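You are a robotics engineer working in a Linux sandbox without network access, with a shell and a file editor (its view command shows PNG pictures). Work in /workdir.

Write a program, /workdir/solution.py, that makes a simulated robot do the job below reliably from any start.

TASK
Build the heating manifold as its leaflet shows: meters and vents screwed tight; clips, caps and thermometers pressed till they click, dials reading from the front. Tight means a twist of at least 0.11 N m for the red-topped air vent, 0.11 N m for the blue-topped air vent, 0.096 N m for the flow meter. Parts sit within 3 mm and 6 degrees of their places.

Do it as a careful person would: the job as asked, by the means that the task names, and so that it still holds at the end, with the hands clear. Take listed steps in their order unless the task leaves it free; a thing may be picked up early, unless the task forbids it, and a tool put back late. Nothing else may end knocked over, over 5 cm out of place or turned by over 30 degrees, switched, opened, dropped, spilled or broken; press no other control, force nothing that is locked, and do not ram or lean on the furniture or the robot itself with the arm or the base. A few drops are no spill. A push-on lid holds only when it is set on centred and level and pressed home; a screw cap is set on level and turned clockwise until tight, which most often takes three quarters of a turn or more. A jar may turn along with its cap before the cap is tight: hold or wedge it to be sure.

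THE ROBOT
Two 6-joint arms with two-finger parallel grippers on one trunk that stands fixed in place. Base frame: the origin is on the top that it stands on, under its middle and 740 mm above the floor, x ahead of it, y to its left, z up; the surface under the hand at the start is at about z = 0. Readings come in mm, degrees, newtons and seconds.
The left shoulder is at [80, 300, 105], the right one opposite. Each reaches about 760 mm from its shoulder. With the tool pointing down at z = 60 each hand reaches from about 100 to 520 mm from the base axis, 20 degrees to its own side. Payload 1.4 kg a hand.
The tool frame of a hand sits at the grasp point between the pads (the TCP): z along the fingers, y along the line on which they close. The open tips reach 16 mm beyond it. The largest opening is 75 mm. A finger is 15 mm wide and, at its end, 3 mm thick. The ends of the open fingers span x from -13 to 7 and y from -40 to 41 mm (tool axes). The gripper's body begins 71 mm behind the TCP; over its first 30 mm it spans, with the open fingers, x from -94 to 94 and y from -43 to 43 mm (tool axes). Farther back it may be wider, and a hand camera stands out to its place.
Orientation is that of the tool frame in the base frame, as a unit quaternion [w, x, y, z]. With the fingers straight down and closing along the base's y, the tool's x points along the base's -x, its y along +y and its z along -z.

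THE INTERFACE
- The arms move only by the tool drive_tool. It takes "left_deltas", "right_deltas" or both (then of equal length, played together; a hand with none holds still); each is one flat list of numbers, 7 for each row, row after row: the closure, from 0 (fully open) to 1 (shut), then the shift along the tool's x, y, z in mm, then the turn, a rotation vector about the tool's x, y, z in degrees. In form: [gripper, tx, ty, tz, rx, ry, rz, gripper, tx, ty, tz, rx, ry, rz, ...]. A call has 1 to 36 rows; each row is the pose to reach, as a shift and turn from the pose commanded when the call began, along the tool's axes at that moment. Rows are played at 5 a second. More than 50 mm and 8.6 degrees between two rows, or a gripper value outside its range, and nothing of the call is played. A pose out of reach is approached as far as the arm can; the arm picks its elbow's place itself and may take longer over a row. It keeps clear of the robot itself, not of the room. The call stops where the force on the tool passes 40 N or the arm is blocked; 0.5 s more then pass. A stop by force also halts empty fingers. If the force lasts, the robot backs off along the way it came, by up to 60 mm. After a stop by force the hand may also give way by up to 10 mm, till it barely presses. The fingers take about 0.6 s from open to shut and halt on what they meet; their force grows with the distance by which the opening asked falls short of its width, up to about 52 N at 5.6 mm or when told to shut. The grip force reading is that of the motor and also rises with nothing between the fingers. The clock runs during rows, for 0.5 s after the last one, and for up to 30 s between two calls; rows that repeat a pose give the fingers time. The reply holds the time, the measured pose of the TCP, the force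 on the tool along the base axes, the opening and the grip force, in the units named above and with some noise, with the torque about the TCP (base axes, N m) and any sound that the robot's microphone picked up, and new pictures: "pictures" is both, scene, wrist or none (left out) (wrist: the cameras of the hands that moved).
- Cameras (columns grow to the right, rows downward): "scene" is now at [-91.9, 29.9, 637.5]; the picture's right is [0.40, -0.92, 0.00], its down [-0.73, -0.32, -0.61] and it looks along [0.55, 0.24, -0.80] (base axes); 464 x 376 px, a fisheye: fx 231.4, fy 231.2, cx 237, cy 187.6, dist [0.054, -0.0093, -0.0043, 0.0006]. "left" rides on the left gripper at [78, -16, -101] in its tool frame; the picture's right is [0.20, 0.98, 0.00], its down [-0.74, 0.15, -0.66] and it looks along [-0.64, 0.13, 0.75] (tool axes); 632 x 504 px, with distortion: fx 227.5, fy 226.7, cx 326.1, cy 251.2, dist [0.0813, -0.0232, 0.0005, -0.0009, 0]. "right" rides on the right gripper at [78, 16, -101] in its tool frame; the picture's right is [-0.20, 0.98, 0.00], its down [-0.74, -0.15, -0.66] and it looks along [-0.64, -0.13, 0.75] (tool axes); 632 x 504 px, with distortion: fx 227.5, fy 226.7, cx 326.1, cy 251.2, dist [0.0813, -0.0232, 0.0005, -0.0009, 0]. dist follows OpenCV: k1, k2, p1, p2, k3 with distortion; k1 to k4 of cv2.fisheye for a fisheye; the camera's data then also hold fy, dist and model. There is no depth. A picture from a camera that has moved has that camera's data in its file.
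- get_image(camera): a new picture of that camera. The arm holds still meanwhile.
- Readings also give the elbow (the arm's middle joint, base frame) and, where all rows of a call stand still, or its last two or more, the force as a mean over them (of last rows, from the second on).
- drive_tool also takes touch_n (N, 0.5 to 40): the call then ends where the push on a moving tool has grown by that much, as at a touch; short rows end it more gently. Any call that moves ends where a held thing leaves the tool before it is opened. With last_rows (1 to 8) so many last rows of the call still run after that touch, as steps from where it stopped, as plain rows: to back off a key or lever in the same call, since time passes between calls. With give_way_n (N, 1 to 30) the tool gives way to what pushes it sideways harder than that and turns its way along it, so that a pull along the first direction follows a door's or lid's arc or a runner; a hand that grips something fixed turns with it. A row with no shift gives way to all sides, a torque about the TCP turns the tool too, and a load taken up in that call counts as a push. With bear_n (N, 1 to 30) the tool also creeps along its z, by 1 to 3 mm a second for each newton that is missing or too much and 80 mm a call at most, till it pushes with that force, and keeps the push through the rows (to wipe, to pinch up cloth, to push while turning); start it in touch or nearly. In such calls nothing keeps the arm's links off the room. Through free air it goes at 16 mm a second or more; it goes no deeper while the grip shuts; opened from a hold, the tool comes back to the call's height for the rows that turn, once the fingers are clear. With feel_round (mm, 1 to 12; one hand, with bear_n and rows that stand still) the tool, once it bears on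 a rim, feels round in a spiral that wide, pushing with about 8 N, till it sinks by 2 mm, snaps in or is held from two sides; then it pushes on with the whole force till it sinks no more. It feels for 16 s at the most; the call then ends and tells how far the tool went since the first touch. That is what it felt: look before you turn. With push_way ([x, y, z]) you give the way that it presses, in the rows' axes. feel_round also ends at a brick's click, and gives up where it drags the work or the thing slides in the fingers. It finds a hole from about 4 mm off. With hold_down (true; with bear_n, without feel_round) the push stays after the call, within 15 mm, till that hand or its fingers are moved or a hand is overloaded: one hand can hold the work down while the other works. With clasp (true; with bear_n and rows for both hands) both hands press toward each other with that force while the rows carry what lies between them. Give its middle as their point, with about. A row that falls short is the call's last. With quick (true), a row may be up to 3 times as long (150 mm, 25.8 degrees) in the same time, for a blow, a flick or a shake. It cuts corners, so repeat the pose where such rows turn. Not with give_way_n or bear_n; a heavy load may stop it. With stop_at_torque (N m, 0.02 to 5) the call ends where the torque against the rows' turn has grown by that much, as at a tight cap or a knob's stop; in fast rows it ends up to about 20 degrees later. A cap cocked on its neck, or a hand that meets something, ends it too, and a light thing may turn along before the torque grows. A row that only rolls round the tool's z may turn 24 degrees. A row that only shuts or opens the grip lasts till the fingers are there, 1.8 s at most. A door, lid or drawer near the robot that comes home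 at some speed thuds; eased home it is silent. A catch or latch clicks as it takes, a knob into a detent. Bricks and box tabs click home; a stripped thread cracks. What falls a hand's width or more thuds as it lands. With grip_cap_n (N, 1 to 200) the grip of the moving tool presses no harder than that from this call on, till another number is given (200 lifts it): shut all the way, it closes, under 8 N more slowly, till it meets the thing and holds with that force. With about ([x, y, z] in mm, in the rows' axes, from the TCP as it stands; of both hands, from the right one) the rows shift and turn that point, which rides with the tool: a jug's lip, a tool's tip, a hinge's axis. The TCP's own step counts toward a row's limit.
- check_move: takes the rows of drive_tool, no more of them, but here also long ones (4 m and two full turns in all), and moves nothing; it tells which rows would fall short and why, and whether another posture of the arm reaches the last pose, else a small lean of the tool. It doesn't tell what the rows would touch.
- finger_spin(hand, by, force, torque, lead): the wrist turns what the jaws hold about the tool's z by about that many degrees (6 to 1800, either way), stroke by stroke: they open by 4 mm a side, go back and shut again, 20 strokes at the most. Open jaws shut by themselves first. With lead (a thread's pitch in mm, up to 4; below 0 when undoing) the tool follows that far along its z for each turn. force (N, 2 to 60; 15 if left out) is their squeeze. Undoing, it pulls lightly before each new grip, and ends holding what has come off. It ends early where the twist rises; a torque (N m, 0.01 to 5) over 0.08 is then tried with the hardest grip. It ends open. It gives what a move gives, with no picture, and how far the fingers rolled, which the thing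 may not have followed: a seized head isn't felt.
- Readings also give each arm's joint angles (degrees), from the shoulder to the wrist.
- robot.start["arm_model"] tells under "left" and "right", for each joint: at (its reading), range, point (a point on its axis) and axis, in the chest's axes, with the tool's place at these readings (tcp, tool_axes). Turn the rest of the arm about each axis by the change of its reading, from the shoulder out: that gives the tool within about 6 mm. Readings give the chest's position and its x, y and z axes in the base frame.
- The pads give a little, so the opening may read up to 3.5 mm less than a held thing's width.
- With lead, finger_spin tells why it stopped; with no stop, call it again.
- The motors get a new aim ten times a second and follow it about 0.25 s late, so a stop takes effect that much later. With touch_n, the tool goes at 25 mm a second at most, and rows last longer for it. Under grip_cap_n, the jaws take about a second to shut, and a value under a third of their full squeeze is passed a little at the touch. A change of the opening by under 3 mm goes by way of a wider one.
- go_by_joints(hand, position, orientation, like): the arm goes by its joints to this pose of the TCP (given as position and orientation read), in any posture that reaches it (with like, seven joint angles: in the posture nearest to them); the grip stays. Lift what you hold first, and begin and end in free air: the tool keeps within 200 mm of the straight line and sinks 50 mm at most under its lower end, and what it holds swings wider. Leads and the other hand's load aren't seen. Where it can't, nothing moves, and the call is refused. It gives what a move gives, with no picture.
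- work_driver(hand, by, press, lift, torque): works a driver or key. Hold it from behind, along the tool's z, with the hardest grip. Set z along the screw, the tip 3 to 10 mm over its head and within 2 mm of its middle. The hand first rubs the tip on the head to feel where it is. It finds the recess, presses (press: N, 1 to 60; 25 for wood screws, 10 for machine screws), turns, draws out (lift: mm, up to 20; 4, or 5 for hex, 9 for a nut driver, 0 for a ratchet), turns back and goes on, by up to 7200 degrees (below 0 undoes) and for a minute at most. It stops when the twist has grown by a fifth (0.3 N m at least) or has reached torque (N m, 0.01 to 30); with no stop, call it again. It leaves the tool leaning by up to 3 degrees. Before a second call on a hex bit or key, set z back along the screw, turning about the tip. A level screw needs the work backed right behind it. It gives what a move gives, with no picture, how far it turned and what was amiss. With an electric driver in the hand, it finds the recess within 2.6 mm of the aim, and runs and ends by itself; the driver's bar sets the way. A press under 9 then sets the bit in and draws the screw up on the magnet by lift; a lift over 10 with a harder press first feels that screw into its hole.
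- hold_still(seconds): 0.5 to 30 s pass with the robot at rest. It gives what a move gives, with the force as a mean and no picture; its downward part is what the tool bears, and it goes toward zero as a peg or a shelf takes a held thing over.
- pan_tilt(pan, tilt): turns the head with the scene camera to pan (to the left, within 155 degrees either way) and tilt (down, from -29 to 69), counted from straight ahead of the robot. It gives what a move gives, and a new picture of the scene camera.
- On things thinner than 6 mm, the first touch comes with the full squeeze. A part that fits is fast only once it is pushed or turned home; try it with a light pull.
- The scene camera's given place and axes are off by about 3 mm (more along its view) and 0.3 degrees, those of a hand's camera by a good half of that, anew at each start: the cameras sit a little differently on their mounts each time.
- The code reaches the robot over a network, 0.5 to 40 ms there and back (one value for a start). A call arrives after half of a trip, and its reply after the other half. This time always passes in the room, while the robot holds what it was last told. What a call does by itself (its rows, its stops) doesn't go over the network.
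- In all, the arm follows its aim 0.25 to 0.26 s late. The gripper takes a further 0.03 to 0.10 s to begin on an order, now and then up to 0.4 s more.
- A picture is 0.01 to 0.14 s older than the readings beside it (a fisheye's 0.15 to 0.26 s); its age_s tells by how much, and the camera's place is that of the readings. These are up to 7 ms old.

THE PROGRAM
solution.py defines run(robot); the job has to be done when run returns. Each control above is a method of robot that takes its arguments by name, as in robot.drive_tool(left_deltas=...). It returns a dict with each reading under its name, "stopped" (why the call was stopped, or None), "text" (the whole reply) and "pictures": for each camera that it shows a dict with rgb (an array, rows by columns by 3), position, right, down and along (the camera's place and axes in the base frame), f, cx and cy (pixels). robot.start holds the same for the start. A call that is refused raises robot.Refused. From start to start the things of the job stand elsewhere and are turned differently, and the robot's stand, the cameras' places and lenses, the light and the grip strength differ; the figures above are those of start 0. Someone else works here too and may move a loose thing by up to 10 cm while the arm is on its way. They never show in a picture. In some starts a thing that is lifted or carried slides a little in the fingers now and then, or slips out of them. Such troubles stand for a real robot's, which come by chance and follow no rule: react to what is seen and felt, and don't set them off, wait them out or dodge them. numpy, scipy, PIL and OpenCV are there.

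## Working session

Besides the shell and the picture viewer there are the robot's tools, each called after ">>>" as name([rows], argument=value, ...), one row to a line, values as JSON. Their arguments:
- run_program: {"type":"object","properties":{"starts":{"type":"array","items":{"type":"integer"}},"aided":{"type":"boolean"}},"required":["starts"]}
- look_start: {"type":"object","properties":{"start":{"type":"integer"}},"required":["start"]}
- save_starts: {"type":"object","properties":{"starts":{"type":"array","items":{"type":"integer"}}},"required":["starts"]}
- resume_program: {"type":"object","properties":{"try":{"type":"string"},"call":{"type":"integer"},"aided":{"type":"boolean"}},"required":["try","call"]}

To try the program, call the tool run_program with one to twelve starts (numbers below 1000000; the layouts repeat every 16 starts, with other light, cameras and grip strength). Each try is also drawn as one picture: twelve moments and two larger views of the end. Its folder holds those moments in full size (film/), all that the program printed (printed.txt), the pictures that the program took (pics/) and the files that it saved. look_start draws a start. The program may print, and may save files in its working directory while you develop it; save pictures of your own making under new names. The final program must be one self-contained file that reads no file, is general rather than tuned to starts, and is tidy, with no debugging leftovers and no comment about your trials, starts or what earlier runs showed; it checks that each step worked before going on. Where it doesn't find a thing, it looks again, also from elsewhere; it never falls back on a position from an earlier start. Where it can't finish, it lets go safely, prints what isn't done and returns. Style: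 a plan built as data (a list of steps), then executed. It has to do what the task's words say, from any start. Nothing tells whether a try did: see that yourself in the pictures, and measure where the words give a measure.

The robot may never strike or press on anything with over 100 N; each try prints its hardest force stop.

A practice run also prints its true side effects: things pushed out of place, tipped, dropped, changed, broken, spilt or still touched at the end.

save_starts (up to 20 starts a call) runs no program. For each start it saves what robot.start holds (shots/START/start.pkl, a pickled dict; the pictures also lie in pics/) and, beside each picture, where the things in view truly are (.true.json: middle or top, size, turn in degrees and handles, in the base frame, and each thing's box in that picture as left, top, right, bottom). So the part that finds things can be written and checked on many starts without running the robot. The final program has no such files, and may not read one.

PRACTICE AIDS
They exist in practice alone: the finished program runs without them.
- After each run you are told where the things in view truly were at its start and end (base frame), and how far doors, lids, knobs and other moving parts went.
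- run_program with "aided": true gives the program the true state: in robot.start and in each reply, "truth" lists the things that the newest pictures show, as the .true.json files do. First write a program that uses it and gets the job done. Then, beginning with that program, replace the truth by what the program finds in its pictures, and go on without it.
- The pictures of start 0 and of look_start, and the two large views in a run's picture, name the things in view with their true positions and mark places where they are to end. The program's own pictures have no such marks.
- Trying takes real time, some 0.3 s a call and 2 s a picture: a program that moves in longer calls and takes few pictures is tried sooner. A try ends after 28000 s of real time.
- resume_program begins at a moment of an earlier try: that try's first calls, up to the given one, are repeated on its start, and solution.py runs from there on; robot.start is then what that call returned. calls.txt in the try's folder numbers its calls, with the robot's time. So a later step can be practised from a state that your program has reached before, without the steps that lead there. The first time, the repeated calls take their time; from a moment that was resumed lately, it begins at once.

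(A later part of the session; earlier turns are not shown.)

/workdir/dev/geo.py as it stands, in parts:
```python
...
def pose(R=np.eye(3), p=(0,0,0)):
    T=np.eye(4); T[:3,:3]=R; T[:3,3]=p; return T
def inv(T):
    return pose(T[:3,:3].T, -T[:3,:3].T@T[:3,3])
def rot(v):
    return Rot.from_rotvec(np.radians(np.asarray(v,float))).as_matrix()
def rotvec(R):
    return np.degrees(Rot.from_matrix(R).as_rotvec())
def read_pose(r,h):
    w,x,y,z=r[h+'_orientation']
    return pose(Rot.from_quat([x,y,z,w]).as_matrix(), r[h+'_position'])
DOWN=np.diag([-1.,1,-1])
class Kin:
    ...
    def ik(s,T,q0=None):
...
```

```bash
cd /workdir && cat > dev/mo.py <<'E'
import sys,cv2,numpy as np
# usage: mo.py out cols scale files...
out,cols,sc=sys.argv[1],int(sys.argv[2]),float(sys.argv[3])
ims=[]
for f in sys.argv[4:]:
    im=cv2.imread(f)
    if 'scene' not in f and 'film' not in f and 'tmp' not in f: im=im[::-1,::-1].copy()
    im=cv2.resize(im,(int(632*sc),int(504*sc)),interpolation=cv2.INTER_CUBIC if sc>1 else cv2.INTER_AREA)
    cv2.putText(im,f.split('/')[-1][:-4],(5,20),0,0.6,(0,255,255),2); ims.append(im)
while len(ims)%cols: ims.append(ims[0]*0)
cv2.imwrite(out,np.vstack([np.hstack(ims[i:i+cols]) for i in range(0,len(ims),cols)]))
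E
P=runs/003_start4/pics; python3 dev/mo.py tmp/a.png 2 1.5 $P/002_left.png $P/003_left.png $P/004_left.png $P/006_left.png;  python3 dev/mo.py tmp/b.png 2 1.5 $P/007_left.png $P/008_left.png $P/009_left.png $P/011_left.png
```

```text
(no output)
```

View /workdir/tmp/a.png

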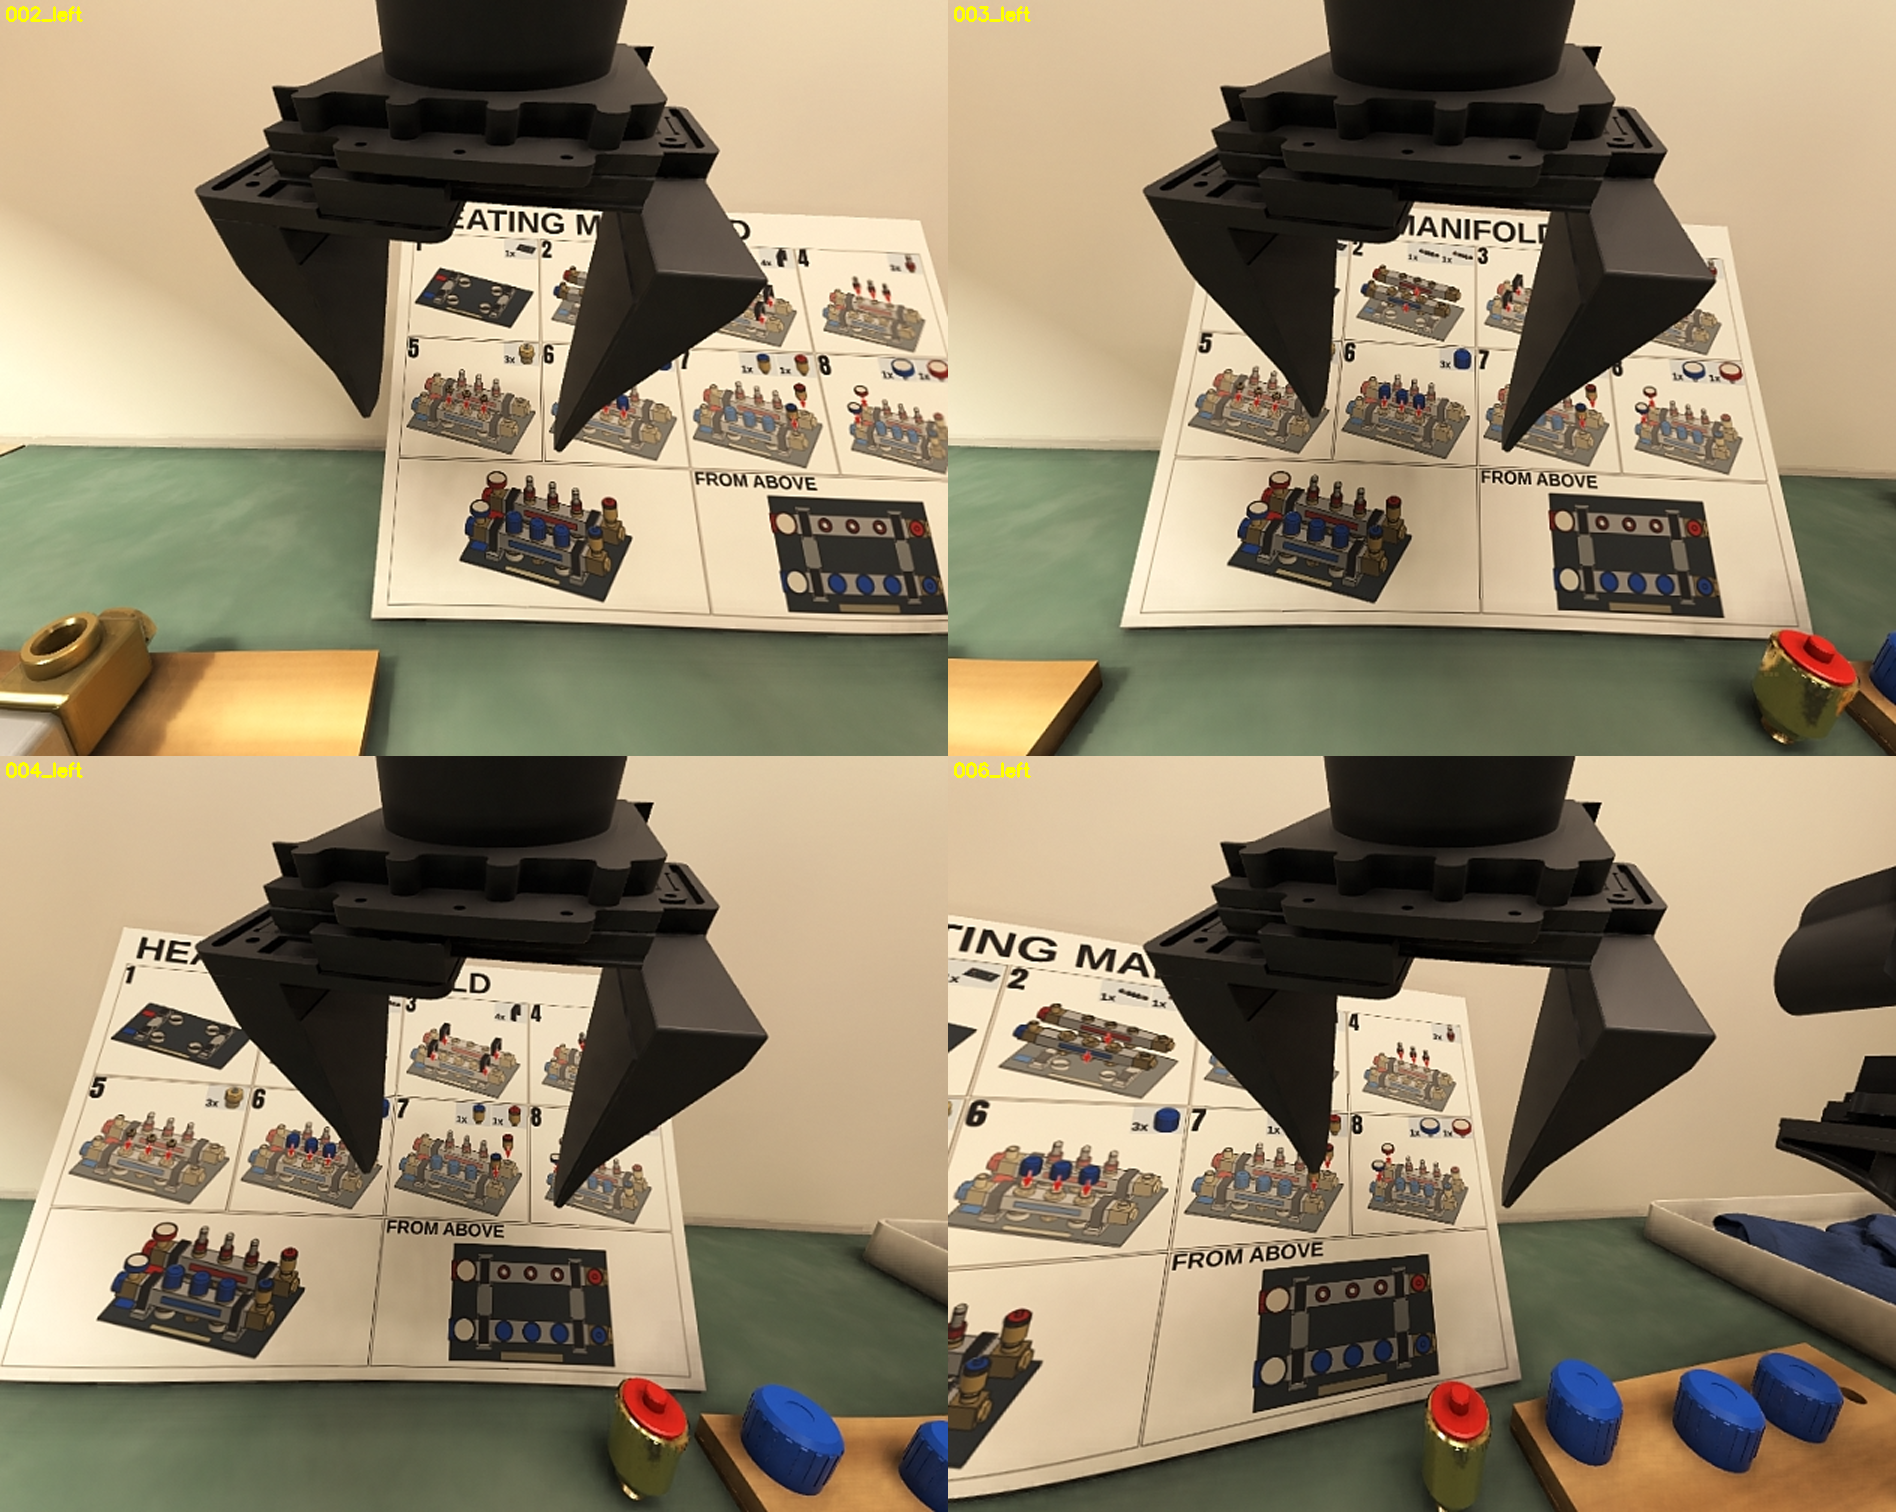

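View /workdir/tmp/b.png

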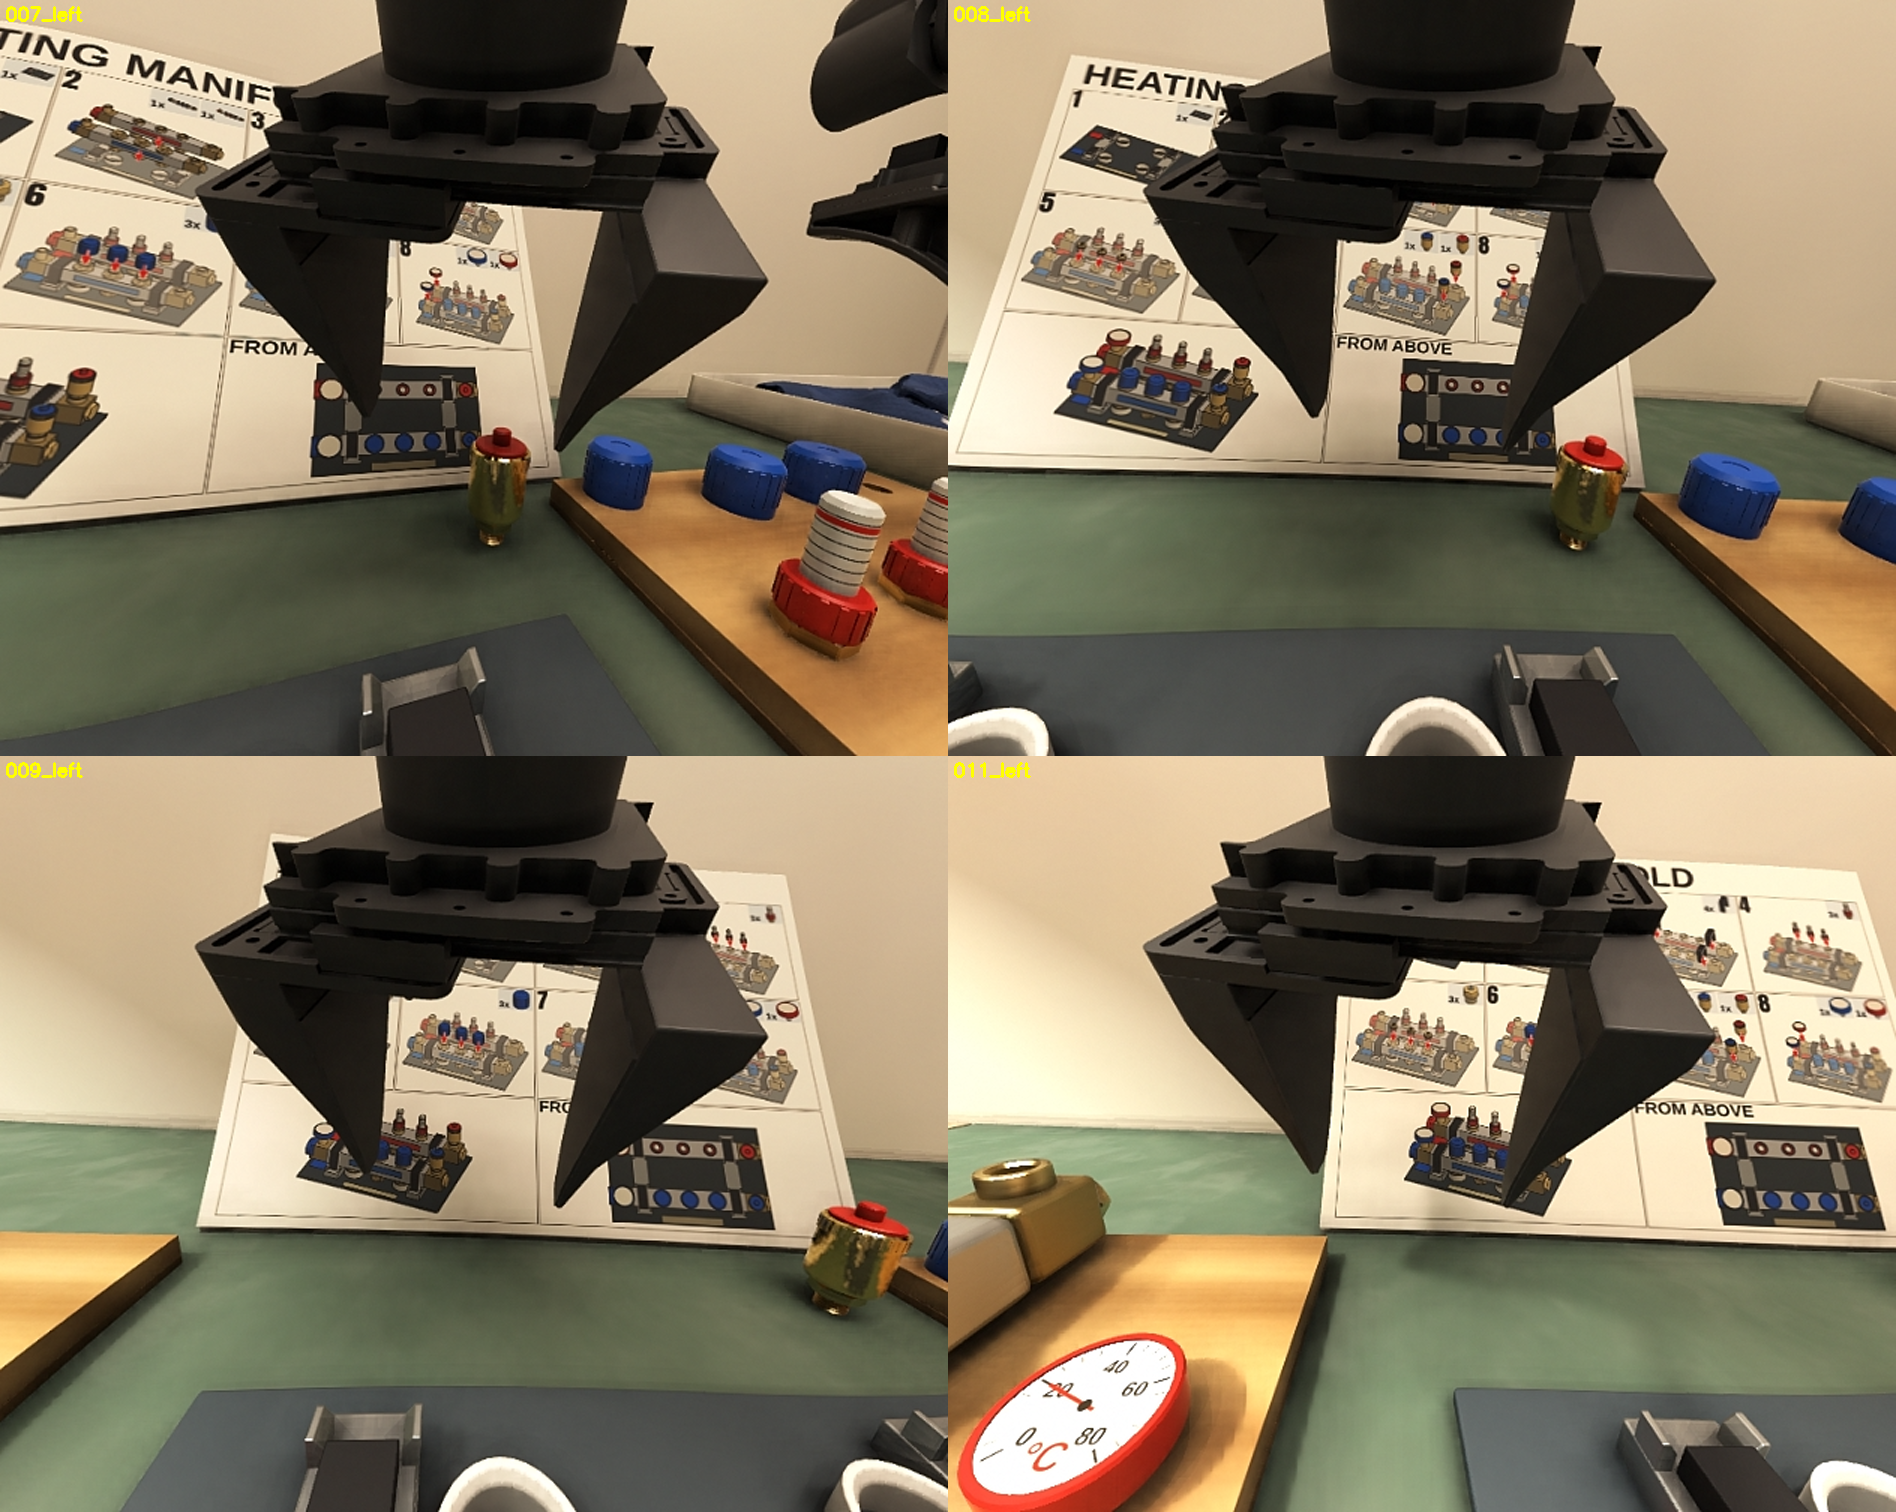

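```bash
cd /workdir && cat > dev/armx.py <<'E'
import os, pickle, time
LOG=[]
class Arm:
    def __init__(s,robot,h):
        s.r=robot;s.h=h;s.kin=Kin(robot.start,h);s.cmd=read_pose(robot.start,h);s.grip=0.;s.last=robot.start
        s.base=np.array([60,300. if h=='left' else -300.,0])
    def q(s): return np.array(s.last[s.h+'_joint angles'])[[0,1,3,4,5,6]]
    def joints(s,T):
        x,y,z,w=Rot.from_matrix(T[:3,:3]).as_quat()
        s.last=s.r.go_by_joints(hand=s.h,position=[float(v) for v in T[:3,3]],orientation=[float(v) for v in (w,x,y,z)]);s.cmd=T
    def go(s,T,step=40,hold=2,**kw):
        D=inv(s.cmd)@T
        v=rotvec(D[:3,:3]);n=int(max(1,np.ceil(np.linalg.norm(D[:3,3])/step),np.ceil(np.linalg.norm(v)/8)))
        rows=[]
        for i in list(range(1,n+1))+[n]*hold: rows+=[s.grip,*(D[:3,3]*i/n),*(v*i/n)]
        r=s.r.drive_tool(**{s.h+'_deltas':[float(x) for x in rows]},**kw)
        s.cmd=T;s.last=r
        E=inv(T)@read_pose(r,s.h)
        print('go',s.h,T[:3,3].round(1),'err',(read_pose(r,s.h)[:3,3]-T[:3,3]).round(1),rotvec(E[:3,:3]).round(2),r['stopped'],r['time'])
        r['cmd']=T;r['hand']=s.h;LOG.append(r)
        return r
    def aim(s,p,yaw,tilt=0):
        d=np.array(p)-s.base;az=np.degrees(np.arctan2(d[1],d[0]))
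        return pose(rot([0,0,az])@rot([0,-tilt,0])@rot([0,0,yaw-az])@DOWN,p)
def save(): pickle.dump(LOG,open('log.pkl','wb'))
E
cat > dev/ex2.py <<'E'
def run(robot):
    L=Arm(robot,'left');R=Arm(robot,'right')
    L.joints(L.aim([250,480,160],0,10));R.joints(R.aim([250,-480,160],0,10))
    for p,t in [(0,55),(25,55),(-25,55),(10,45)]:
        r=robot.pan_tilt(pan=p,tilt=t);r['hand']='scene';LOG.append(r)
    rng=np.random.default_rng(0)
    def view(A,p,yaw,tilt=0):
        for t in range(tilt,60,3):
            T=A.aim(p,yaw,t);q,ok=A.kin.ik(T,A.q())
            if ok and q[3]<86 and q[2]>12: return A.go(T,pictures='wrist')
        print('skip',p,yaw)
    for p,y,t in [([350,440,150],0,0),([300,440,130],0,0),([420,440,130],0,0),([480,440,130],0,0),([350,440,120],-45,0),([350,440,120],-85,0),([280,420,120],-85,0),([430,420,120],-85,0),([350,450,120],45,0),([350,450,120],90,0),([270,450,120],90,0),([430,450,120],90,0),([330,320,110],60,0),([330,330,110],0,0),([400,320,110],0,0),([250,400,120],0,30),
        ([350,160,140],0,0),([350,85,170],0,0),([330,85,120],0,0),([400,85,120],0,0),([300,160,70],0,0),([400,160,70],0,0),([350,160,60],-45,0),([300,130,70],-90,0),([380,130,70],-90,0),([340,60,140],-90,0),([340,40,100],-130,0),([340,120,110],50,0),([330,160,70],70,0),([300,85,70],0,30),([340,160,60],-60,45),([300,0,110],-20,0),([380,20,110],-30,0),([250,100,160],-20,20)]:
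        view(L,p,y,t)
    L.go(L.aim([300,350,160],0,10))
    for p,y,t in [([300,-350,140],0,0),([300,-230,140],0,0),([290,-200,105],0,0),([290,-200,105],45,0),([270,-200,105],90,0),([400,-200,105],0,0),([400,-200,105],60,0),([470,-200,105],0,0),([470,-80,105],20,0),([220,-175,60],45,0),([200,-175,40],80,0),([200,-175,100],100,0),([170,-195,105],50,0),([250,-130,110],60,0),
        ([330,0,130],0,0),([330,0,120],45,0),([330,50,120],90,0),([290,0,70],90,0),([380,0,70],90,0),([330,80,150],40,0),([330,0,70],10,0),([300,20,90],130,0),([300,60,90],50,40),([250,0,160],20,20)]:
        view(R,p,y,t)
    save();print('end')
E
cat dev/geo.py dev/armx.py dev/ex2.py > solution.py
```

```text
(no output)
```

>>> run_program(starts=[4], aided=true)

```text
start 4: the program ran to its end; ended at 107 s after 65 calls; force stops 0; side effects: none; picture: runs/004_start4/film.png
truly, at the start (base frame, mm): red-ended manifold bar middle [356.0, 479.0, 42.0], turned -1.0 degrees; blue-ended manifold bar middle [355.0, 399.0, 42.0], turned -1.0 degrees; valve insert middle [200.0, -175.0, 15.0], turned 146.0 degrees; valve insert middle [279.0, -414.0, 15.0], turned 89.0 degrees; bar clip middle [276.0, -129.0, 42.0], turned 164.0 degrees; bar clip middle [265.0, -199.0, 42.0], turned -90.0 degrees; bar clip middle [265.0, -261.0, 42.0], turned -90.0 degrees; bar clip middle [265.0, -323.0, 42.0], turned -90.0 degrees; flow meter middle [400.0, -137.0, 38.0], turned -90.0 degrees; flow meter middle [400.0, -199.0, 38.0], turned -90.0 degrees; flow meter middle [400.0, -261.0, 38.0], turned -90.0 degrees; valve cap middle [485.0, -131.0, 32.0], turned -94.0 degrees; valve cap middle [467.0, -199.0, 32.0], turned -90.0 degrees; valve cap middle [467.0, -261.0, 32.0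], turned -90.0 degrees; red-topped air vent middle [483.0, -58.0, 30.0], turned 158.0 degrees; blue-topped air vent middle [153.0, -199.0, 30.0], turned 68.0 degrees
truly, at the end (base frame, mm): red-ended manifold bar middle [356.0, 479.0, 42.0], turned -1.0 degrees; blue-ended manifold bar middle [355.0, 399.0, 42.0], turned -1.0 degrees; valve insert middle [200.0, -175.0, 15.0], turned 146.0 degrees; valve insert middle [186.0, 5.0, 15.0], turned -109.0 degrees; bar clip middle [184.0, -134.0, 9.0], turned 22.0 degrees; bar clip middle [200.0, -197.0, 22.0], turned -95.0 degrees; bar clip middle [265.0, -261.0, 42.0], turned -90.0 degrees; flow meter middle [399.0, -138.0, 38.0], turned -91.0 degrees; flow meter middle [400.0, -199.0, 38.0], turned -90.0 degrees; flow meter middle [400.0, -261.0, 38.0], turned -90.0 degrees; valve cap middle [485.0, -131.0, 32.0], turned -94.0 degrees; valve cap middle [467.0, -199.0, 32.0], turned -90.0 degrees; valve cap middle [467.0, -261.0, 32.0], turned -90.0 degrees; red-topped air vent middle [505.0, -85.0, 14.0], turned -129.0 degrees; blue-topped air vent middle [153.0, -199.0, 30.0], turned 62.0 degrees; dial thermometer middle [405.0, 321.0, 22.0], turned -91.0 degrees
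  19.9] [  -9.71  -67.27 -115.09] None 59.5
go left [300.  85.  70.] err [ 42.7 -39.2  17.1] [ 31.53  50.69 160.25] None 60.4
go left [340. 160.  60.] err [   2.3 -114.9   27.1] [ 60.74  13.4  103.26] None 61.1
go left [300.   0. 110.] err [-76.6  97.6   1.8] [-37.1   34.36 114.94] None 63.1
go left [380.  20. 110.] err [-168.8   18.8  -49. ] [-19.61  43.08 116.16] None 64.7
go left [250. 100. 160.] err [-28.3 -60.3 -86.7] [-11.93  56.84 126.14] None 65.4
go left [300. 350. 160.] err [ -64.8 -329.   -85.2] [-23.56  31.58 145.16] None 66.1
go right [ 300. -350.  140.] err [ 1.3 -0.9  0.5] [ 0.11 -0.34 -0.34] None 67.8
go right [ 300. -230.  140.] err [ 0.3 -1.1 -1.3] [-0.34 -0.11 -0.46] None 69.3
go right [ 290. -200.  105.] err [1.3 0.4 0.8] [-0.46 -0.23 -0.23] None 70.7
go right [ 290. -200.  105.] err [ 1.2  0.6 -0.9] [-0.09  0.21  0.44] None 72.8
go right [ 270. -200.  105.] err [ 1.1  0.1 -0.4] [-0.08 -0.08  0.49] None 74.9
go right [ 400. -200.  105.] err [0.3 0.3 0.4] [ 0.11 -0.34 -0.34] None 78.2
go right [ 400. -200.  105.] err [ 0.1 -1.  -1.2] [-0.21  0.14  0.51] None 80.7
go right [ 470. -200.  105.] err [-1.1  1.   1.6] [-0.1  -0.29 -0.34] None 83.3
go right [470. -80. 105.] err [-0.4 -1.8  2.5] [-0.13  0.01  0.22] None 85.0
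go right [ 220. -175.   60.] err [8.3 2.7 1.1] [-0.08 -0.41  1.21] None 87.0
go right [ 200. -175.   40.] err [28.4  2.4 21. ] [-0.12 -0.4  35.59] None 87.7
go right [ 200. -175.  100.] err [ 28.4   2.4 -39. ] [-5.000e-02 -4.300e-01  5.559e+01] None 88.4
go right [ 170. -195.  105.] err [ 51.2  25.6 -43.2] [-0.22 -0.35 16.39] None 89.3
go right [ 250. -130.  110.] err [ 64.9  -1.  -43.4] [ 0.05 -0.77 16.82] None 90.8
go right [330.   0. 130.] err [ 98.2 -27.3 -40. ] [-0.15 -1.08 15.96] None 93.4
go right [330.   0. 120.] err [ 97.5 -29.8 -35.7] [ 0.63 -1.16 43.14] None 94.5
go right [330.  50. 120.] err [ 99.8 -76.9 -36. ] [ 2.3   5.13 84.3 ] None 95.2
go right [290.   0.  70.] err [115.6 -11.2 -10.3] [-2.57 -3.46 83.66] None 96.1
go right [380.   0.  70.] err [ 35.2 -99.7 -15.5] [-2.49 -3.55 83.88] None 97.7
go right [330.  80. 150.] err [ 151.1 -132.7  -13.8] [19.04 -6.09 77.82] None 99.6
go right [330.   0.  70.] err [ 72.1 -58.3 -19.6] [-3.51  2.94 79.98] None 101.6
go right [300.  20.  90.] err [110.8 -62.6 -21.8] [  8.84  33.67 133.1 ] None 104.0
go right [300.  60.  90.] err [ 137.5 -129.2  -29.4] [ 66.1   -4.97 111.67] None 106.7
go right [250.   0. 160.] err [185.9 -69.7 -99.8] [ 36.65 -22.34  93.5 ] None 107.4
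end
```

```bash
cd /workdir; head -36 runs/004_start4/printed.txt | cut -c1-120; python3 - <<'E'
import pickle
L=pickle.load(open('runs/004_start4/log.pkl','rb'))
keys=set(L[5])
for i,r in enumerate(L):
    ex=[l for l in r['text'].split('\n') if not l.startswith(('left_','right_','chest','head','time','truth'))]
    if i>=4 and (len(ex)>1 or i in (5,)): print(i,r['hand'],r.get(r['hand']+'_joint angles'),[e[:420] for e in ex])
    if i>33 and i<47: continue
    if i>49: break
E
```

```text
go left [350. 440. 150.] err [-1.   0.5 -1.7] [-0.46 -0.23  0.23] None 9.2
go left [300. 440. 130.] err [ 1.6 -0.2 -0.7] [ 0.    0.34 -0.11] None 10.5
go left [420. 440. 130.] err [-2.2  1.2  1.3] [-0.06 -0.18  0.11] None 12.0
go left [480. 440. 130.] err [-2.9  0.   2.4] [0.36 0.13 0.08] None 13.3
go left [350. 440. 120.] err [ 4.6 -2.1 -2.2] [-0.04 -0.11  0.13] None 15.5
go left [350. 440. 120.] err [ 0.3 -0.1 -0.9] [ 0.17 -0.15 -0.27] None 17.4
go left [280. 420. 120.] err [ 0.5  0.1 -1.8] [-0.24 -0.09 -0.27] None 18.7
go left [430. 420. 120.] err [ 0.6 -2.  -1.2] [-0.15 -0.17 -0.27] None 20.4
go left [350. 450. 120.] err [-0.3  0.1 -1. ] [-0.13  0.32  0.33] None 24.8
go left [350. 450. 120.] err [ 1.2 -0.1 -0.5] [-0.32  0.32  0.49] None 26.9
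go left [270. 450. 120.] err [ 2.1 -0.1  2.8] [-0.08  0.08 -0.16] None 28.2
go left [430. 450. 120.] err [-1.4  1.9  1.8] [ 0.16 -0.    0.08] None 29.9
go left [330. 320. 110.] err [-0.8  1.3  0.6] [-0.02  0.26 -0.26] None 31.9
go left [330. 330. 110.] err [-1.3  0.4  0.3] [ 0.23 -0.   -0.34] None 34.4
go left [400. 320. 110.] err [-0.9  1.7  1.6] [ 0.23 -0.    0.  ] None 35.7
go left [250. 400. 120.] err [1.8 1.1 0.8] [-0.45  0.01 -0.13] None 37.6
go left [350. 160. 140.] err [ 0.   1.2 -0.9] [-0.11 -0.11  0.11] None 40.0
go left [350.  85. 170.] err [-0.1  1.3 -0.5] [0.33 0.01 0.21] None 41.5
go left [330.  85. 120.] err [-0.1  2.1  0.5] [ 0.34 -0.11 -0.11] None 42.8
go left [400.  85. 120.] err [-1.  -0.7  2.1] [ 0.11  0.01 -0.12] None 44.1
go left [300. 160.  70.] err [ 0.3 -2.3  0.9] [ 0.    0.   -0.11] None 45.9
go left [400. 160.  70.] err [-0.7  0.6  1.8] [ 0.11 -0.34 -0.23] None 47.4
go left [350. 160.  60.] err [0.2 1.4 0. ] [ 0.28  0.38 -0.33] None 49.5
go left [300. 130.  70.] err [ 1.1 -0.3 -0.3] [ 0.24  0.08 -0.4 ] None 51.6
go left [380. 130.  70.] err [ 0.  -1.1  2.3] [-0.08 -0.08 -0.32] None 53.0
go left [340.  60. 140.] err [-1.2 -0.8  1.9] [ 0.09 -0.24  0.16] None 54.5
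go left [340.  40. 100.] err [0.3 0.9 0.9] [ 0.15 -0.06 -0.16] None 56.6
go left [340. 120. 110.] err [ -1.  -65.8  -9.3] [-1.0000e-02 -3.4000e-01 -1.4506e+02] None 58.2
go left [330. 160.  70.] err [   4.4 -115.2   19.9] [  -9.71  -67.27 -115.09] None 59.5
go left [300.  85.  70.] err [ 42.7 -39.2  17.1] [ 31.53  50.69 160.25] None 60.4
go left [340. 160.  60.] err [   2.3 -114.9   27.1] [ 60.74  13.4  103.26] None 61.1
go left [300.   0. 110.] err [-76.6  97.6   1.8] [-37.1   34.36 114.94] None 63.1
go left [380.  20. 110.] err [-168.8   18.8  -49. ] [-19.61  43.08 116.16] None 64.7
go left [250. 100. 160.] err [-28.3 -60.3 -86.7] [-11.93  56.84 126.14] None 65.4
go left [300. 350. 160.] err [ -64.8 -329.   -85.2] [-23.56  31.58 145.16] None 66.1
go right [ 300. -350.  140.] err [ 1.3 -0.9  0.5] [ 0.11 -0.34 -0.34] None 67.8
5 left [-26.0, 10.3, 0.0, 92.5, 77.6, 90.2, -25.9] ["left joints allow a turn about the tool's z of: [90.0, -150.0]"]
31 left [47.4, 17.4, 0.0, 89.9, 73.0, 90.1, -117.5] ['left hand out of reach, approached as far as the arm can: row 5 (row 5: joint 6 at its end (1 is at the shoulder); short by 2.0 mm and 4.0 degrees)', "left joints allow a turn about the tool's z of: [0.0, -240.0]"]
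32 left [51.2, 31.7, 0.0, 73.4, 87.8, 94.1, -107.4] ['left hand out of reach, approached as far as the arm can: row 3 (row 3: joint 4 at its end (1 is at the shoulder); short by 7.0 mm and 6.0 degrees)', "left joints allow a turn about the tool's z of: [10.0, -10.0]"]
33 left [50.4, 29.4, 0.0, 77.2, 84.4, 95.9, -117.3] ['left hand out of reach, approached as far as the arm can: row 2 (row 2: joint 6 at its end (1 is at the shoulder); short by 8.0 mm and 6.0 degrees)', "left joints allow a turn about the tool's z of: [0.0, -50.0]"]
34 left [50.5, 29.4, 0.0, 77.3, 84.3, 95.8, -117.4] ['left hand out of reach, approached as far as the arm can: row 1 (row 1: joint 6 at its end (1 is at the shoulder); short by 8.0 mm and 7.0 degrees)', "left joints allow a turn about the tool's z of: [0.0, -50.0]"]
35 left [77.7, 20.9, 0.0, 101.5, 87.5, 121.0, -55.2] ['left hand out of reach, approached as far as the arm can: row 7 (row 7: joint 4 at its end (1 is at the shoulder); short by 16.0 mm and 6.0 degrees)', "left joints allow a turn about the tool's z of: [20.0, -40.0]"]
37 left [77.9, 33.8, 0.0, 87.6, 87.7, 113.7, -64.5] ['left hand out of reach, approached as far as the arm can: row 1 (row 1: joint 4 at its end (1 is at the shoulder); short by 12.0 mm and 1.0 degrees)', "left joints allow a turn about the tool's z of: [50.0, -10.0]"]
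38 left [76.8, 36.4, 0.0, 82.3, 87.6, 115.1, -64.5] ['left hand out of reach, approached as far as the arm can: row 1 (row 1: joint 4 at its end (1 is at the shoulder); short by 13.0 mm and 1.0 degrees)', "left joints allow a turn about the tool's z of: [50.0, -10.0]"]
48 right [38.2, -2.1, 0.0, 121.3, 60.4, 89.8, -5.6] ['right hand out of reach, approached as far as the arm can: row 7 (row 7: the arm would meet the other arm; short by 8.0 mm and 1.0 degrees)', "right joints allow a turn about the tool's z of: [10.0, 0.0]"]
49 right [38.2, -2.1, 0.0, 121.3, 60.5, 89.8, -6.2] ['right hand out of reach, approached as far as the arm can: row 1 (row 1: the arm would meet the other arm; short by 5.0 mm and 7.0 degrees)', "right joints allow a turn about the tool's z of: [20.0, 0.0]"]
50 right [38.2, -2.1, 0.0, 121.3, 60.5, 89.8, -6.2] ['right hand out of reach, approached as far as the arm can: row 1 (row 1: the arm would meet the other arm; short by 21.0 mm and 7.0 degrees)', "right joints allow a turn about the tool's z of: [20.0, 0.0]"]
```

```bash
cd /workdir && cat > dev/sh.py <<'E'
import sys,cv2,numpy as np,pickle
# usage: sh.py log.pkl out cols scale idx[:x0,y0,x1,y1]...   (wrist pictures are turned by 180 deg unless cropped)
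L=pickle.load(open(sys.argv[1],'rb'));out,cols,sc=sys.argv[2],int(sys.argv[3]),float(sys.argv[4])
ims=[]
for a in sys.argv[5:]:
    i,*c=a.split(':');r=L[int(i)];p=list(r['pictures'].values())[0] if 'pictures' in r else r
    im=p['rgb'][:,:,::-1]
    if c:
        x0,y0,x1,y1=map(int,c[0].split(','));im=im[y0:y1,x0:x1]
    elif p['model']!='fisheye': im=im[:330][::-1,::-1]
    im=cv2.resize(im.copy(),None,fx=sc,fy=sc,interpolation=cv2.INTER_CUBIC if sc>1 else cv2.INTER_AREA)
    if c:
        for x in range((x0//20+1)*20,x1,20): cv2.putText(im,str(x),(int((x-x0+.5)*sc),10),0,0.35,(0,255,255),1);cv2.line(im,(int((x-x0+.5)*sc),0),(int((x-x0+.5)*sc),16),(0,255,255))
        for y in range((y0//20+1)*20,y1,20): cv2.putText(im,str(y),(0,int((y-y0+.5)*sc)),0,0.35,(0,255,255),1);cv2.line(im,(0,int((y-y0+.5)*sc)),(16,int((y-y0+.5)*sc)),(0,255,255))
    cv2.putText(im,i,(25,35),0,0.7,(0,255,255),2); ims.append(im)
h=max(i.shape[0] for i in ims);w=max(i.shape[1] for i in ims)
ims=[np.pad(i,((0,h-i.shape[0]),(0,w-i.shape[1]),(0,0))) for i in ims]
while len(ims)%cols: ims.append(ims[0]*0)
cv2.imwrite(out,np.vstack([np.hstack(ims[i:i+cols]) for i in range(0,len(ims),cols)]))
E
python3 dev/sh.py runs/004_start4/log.pkl tmp/a.png 3 1 $(seq 4 18); python3 dev/sh.py runs/004_start4/log.pkl tmp/b.png 3 1 $(seq 19 31) 33 37
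```

```text
(no output)
```

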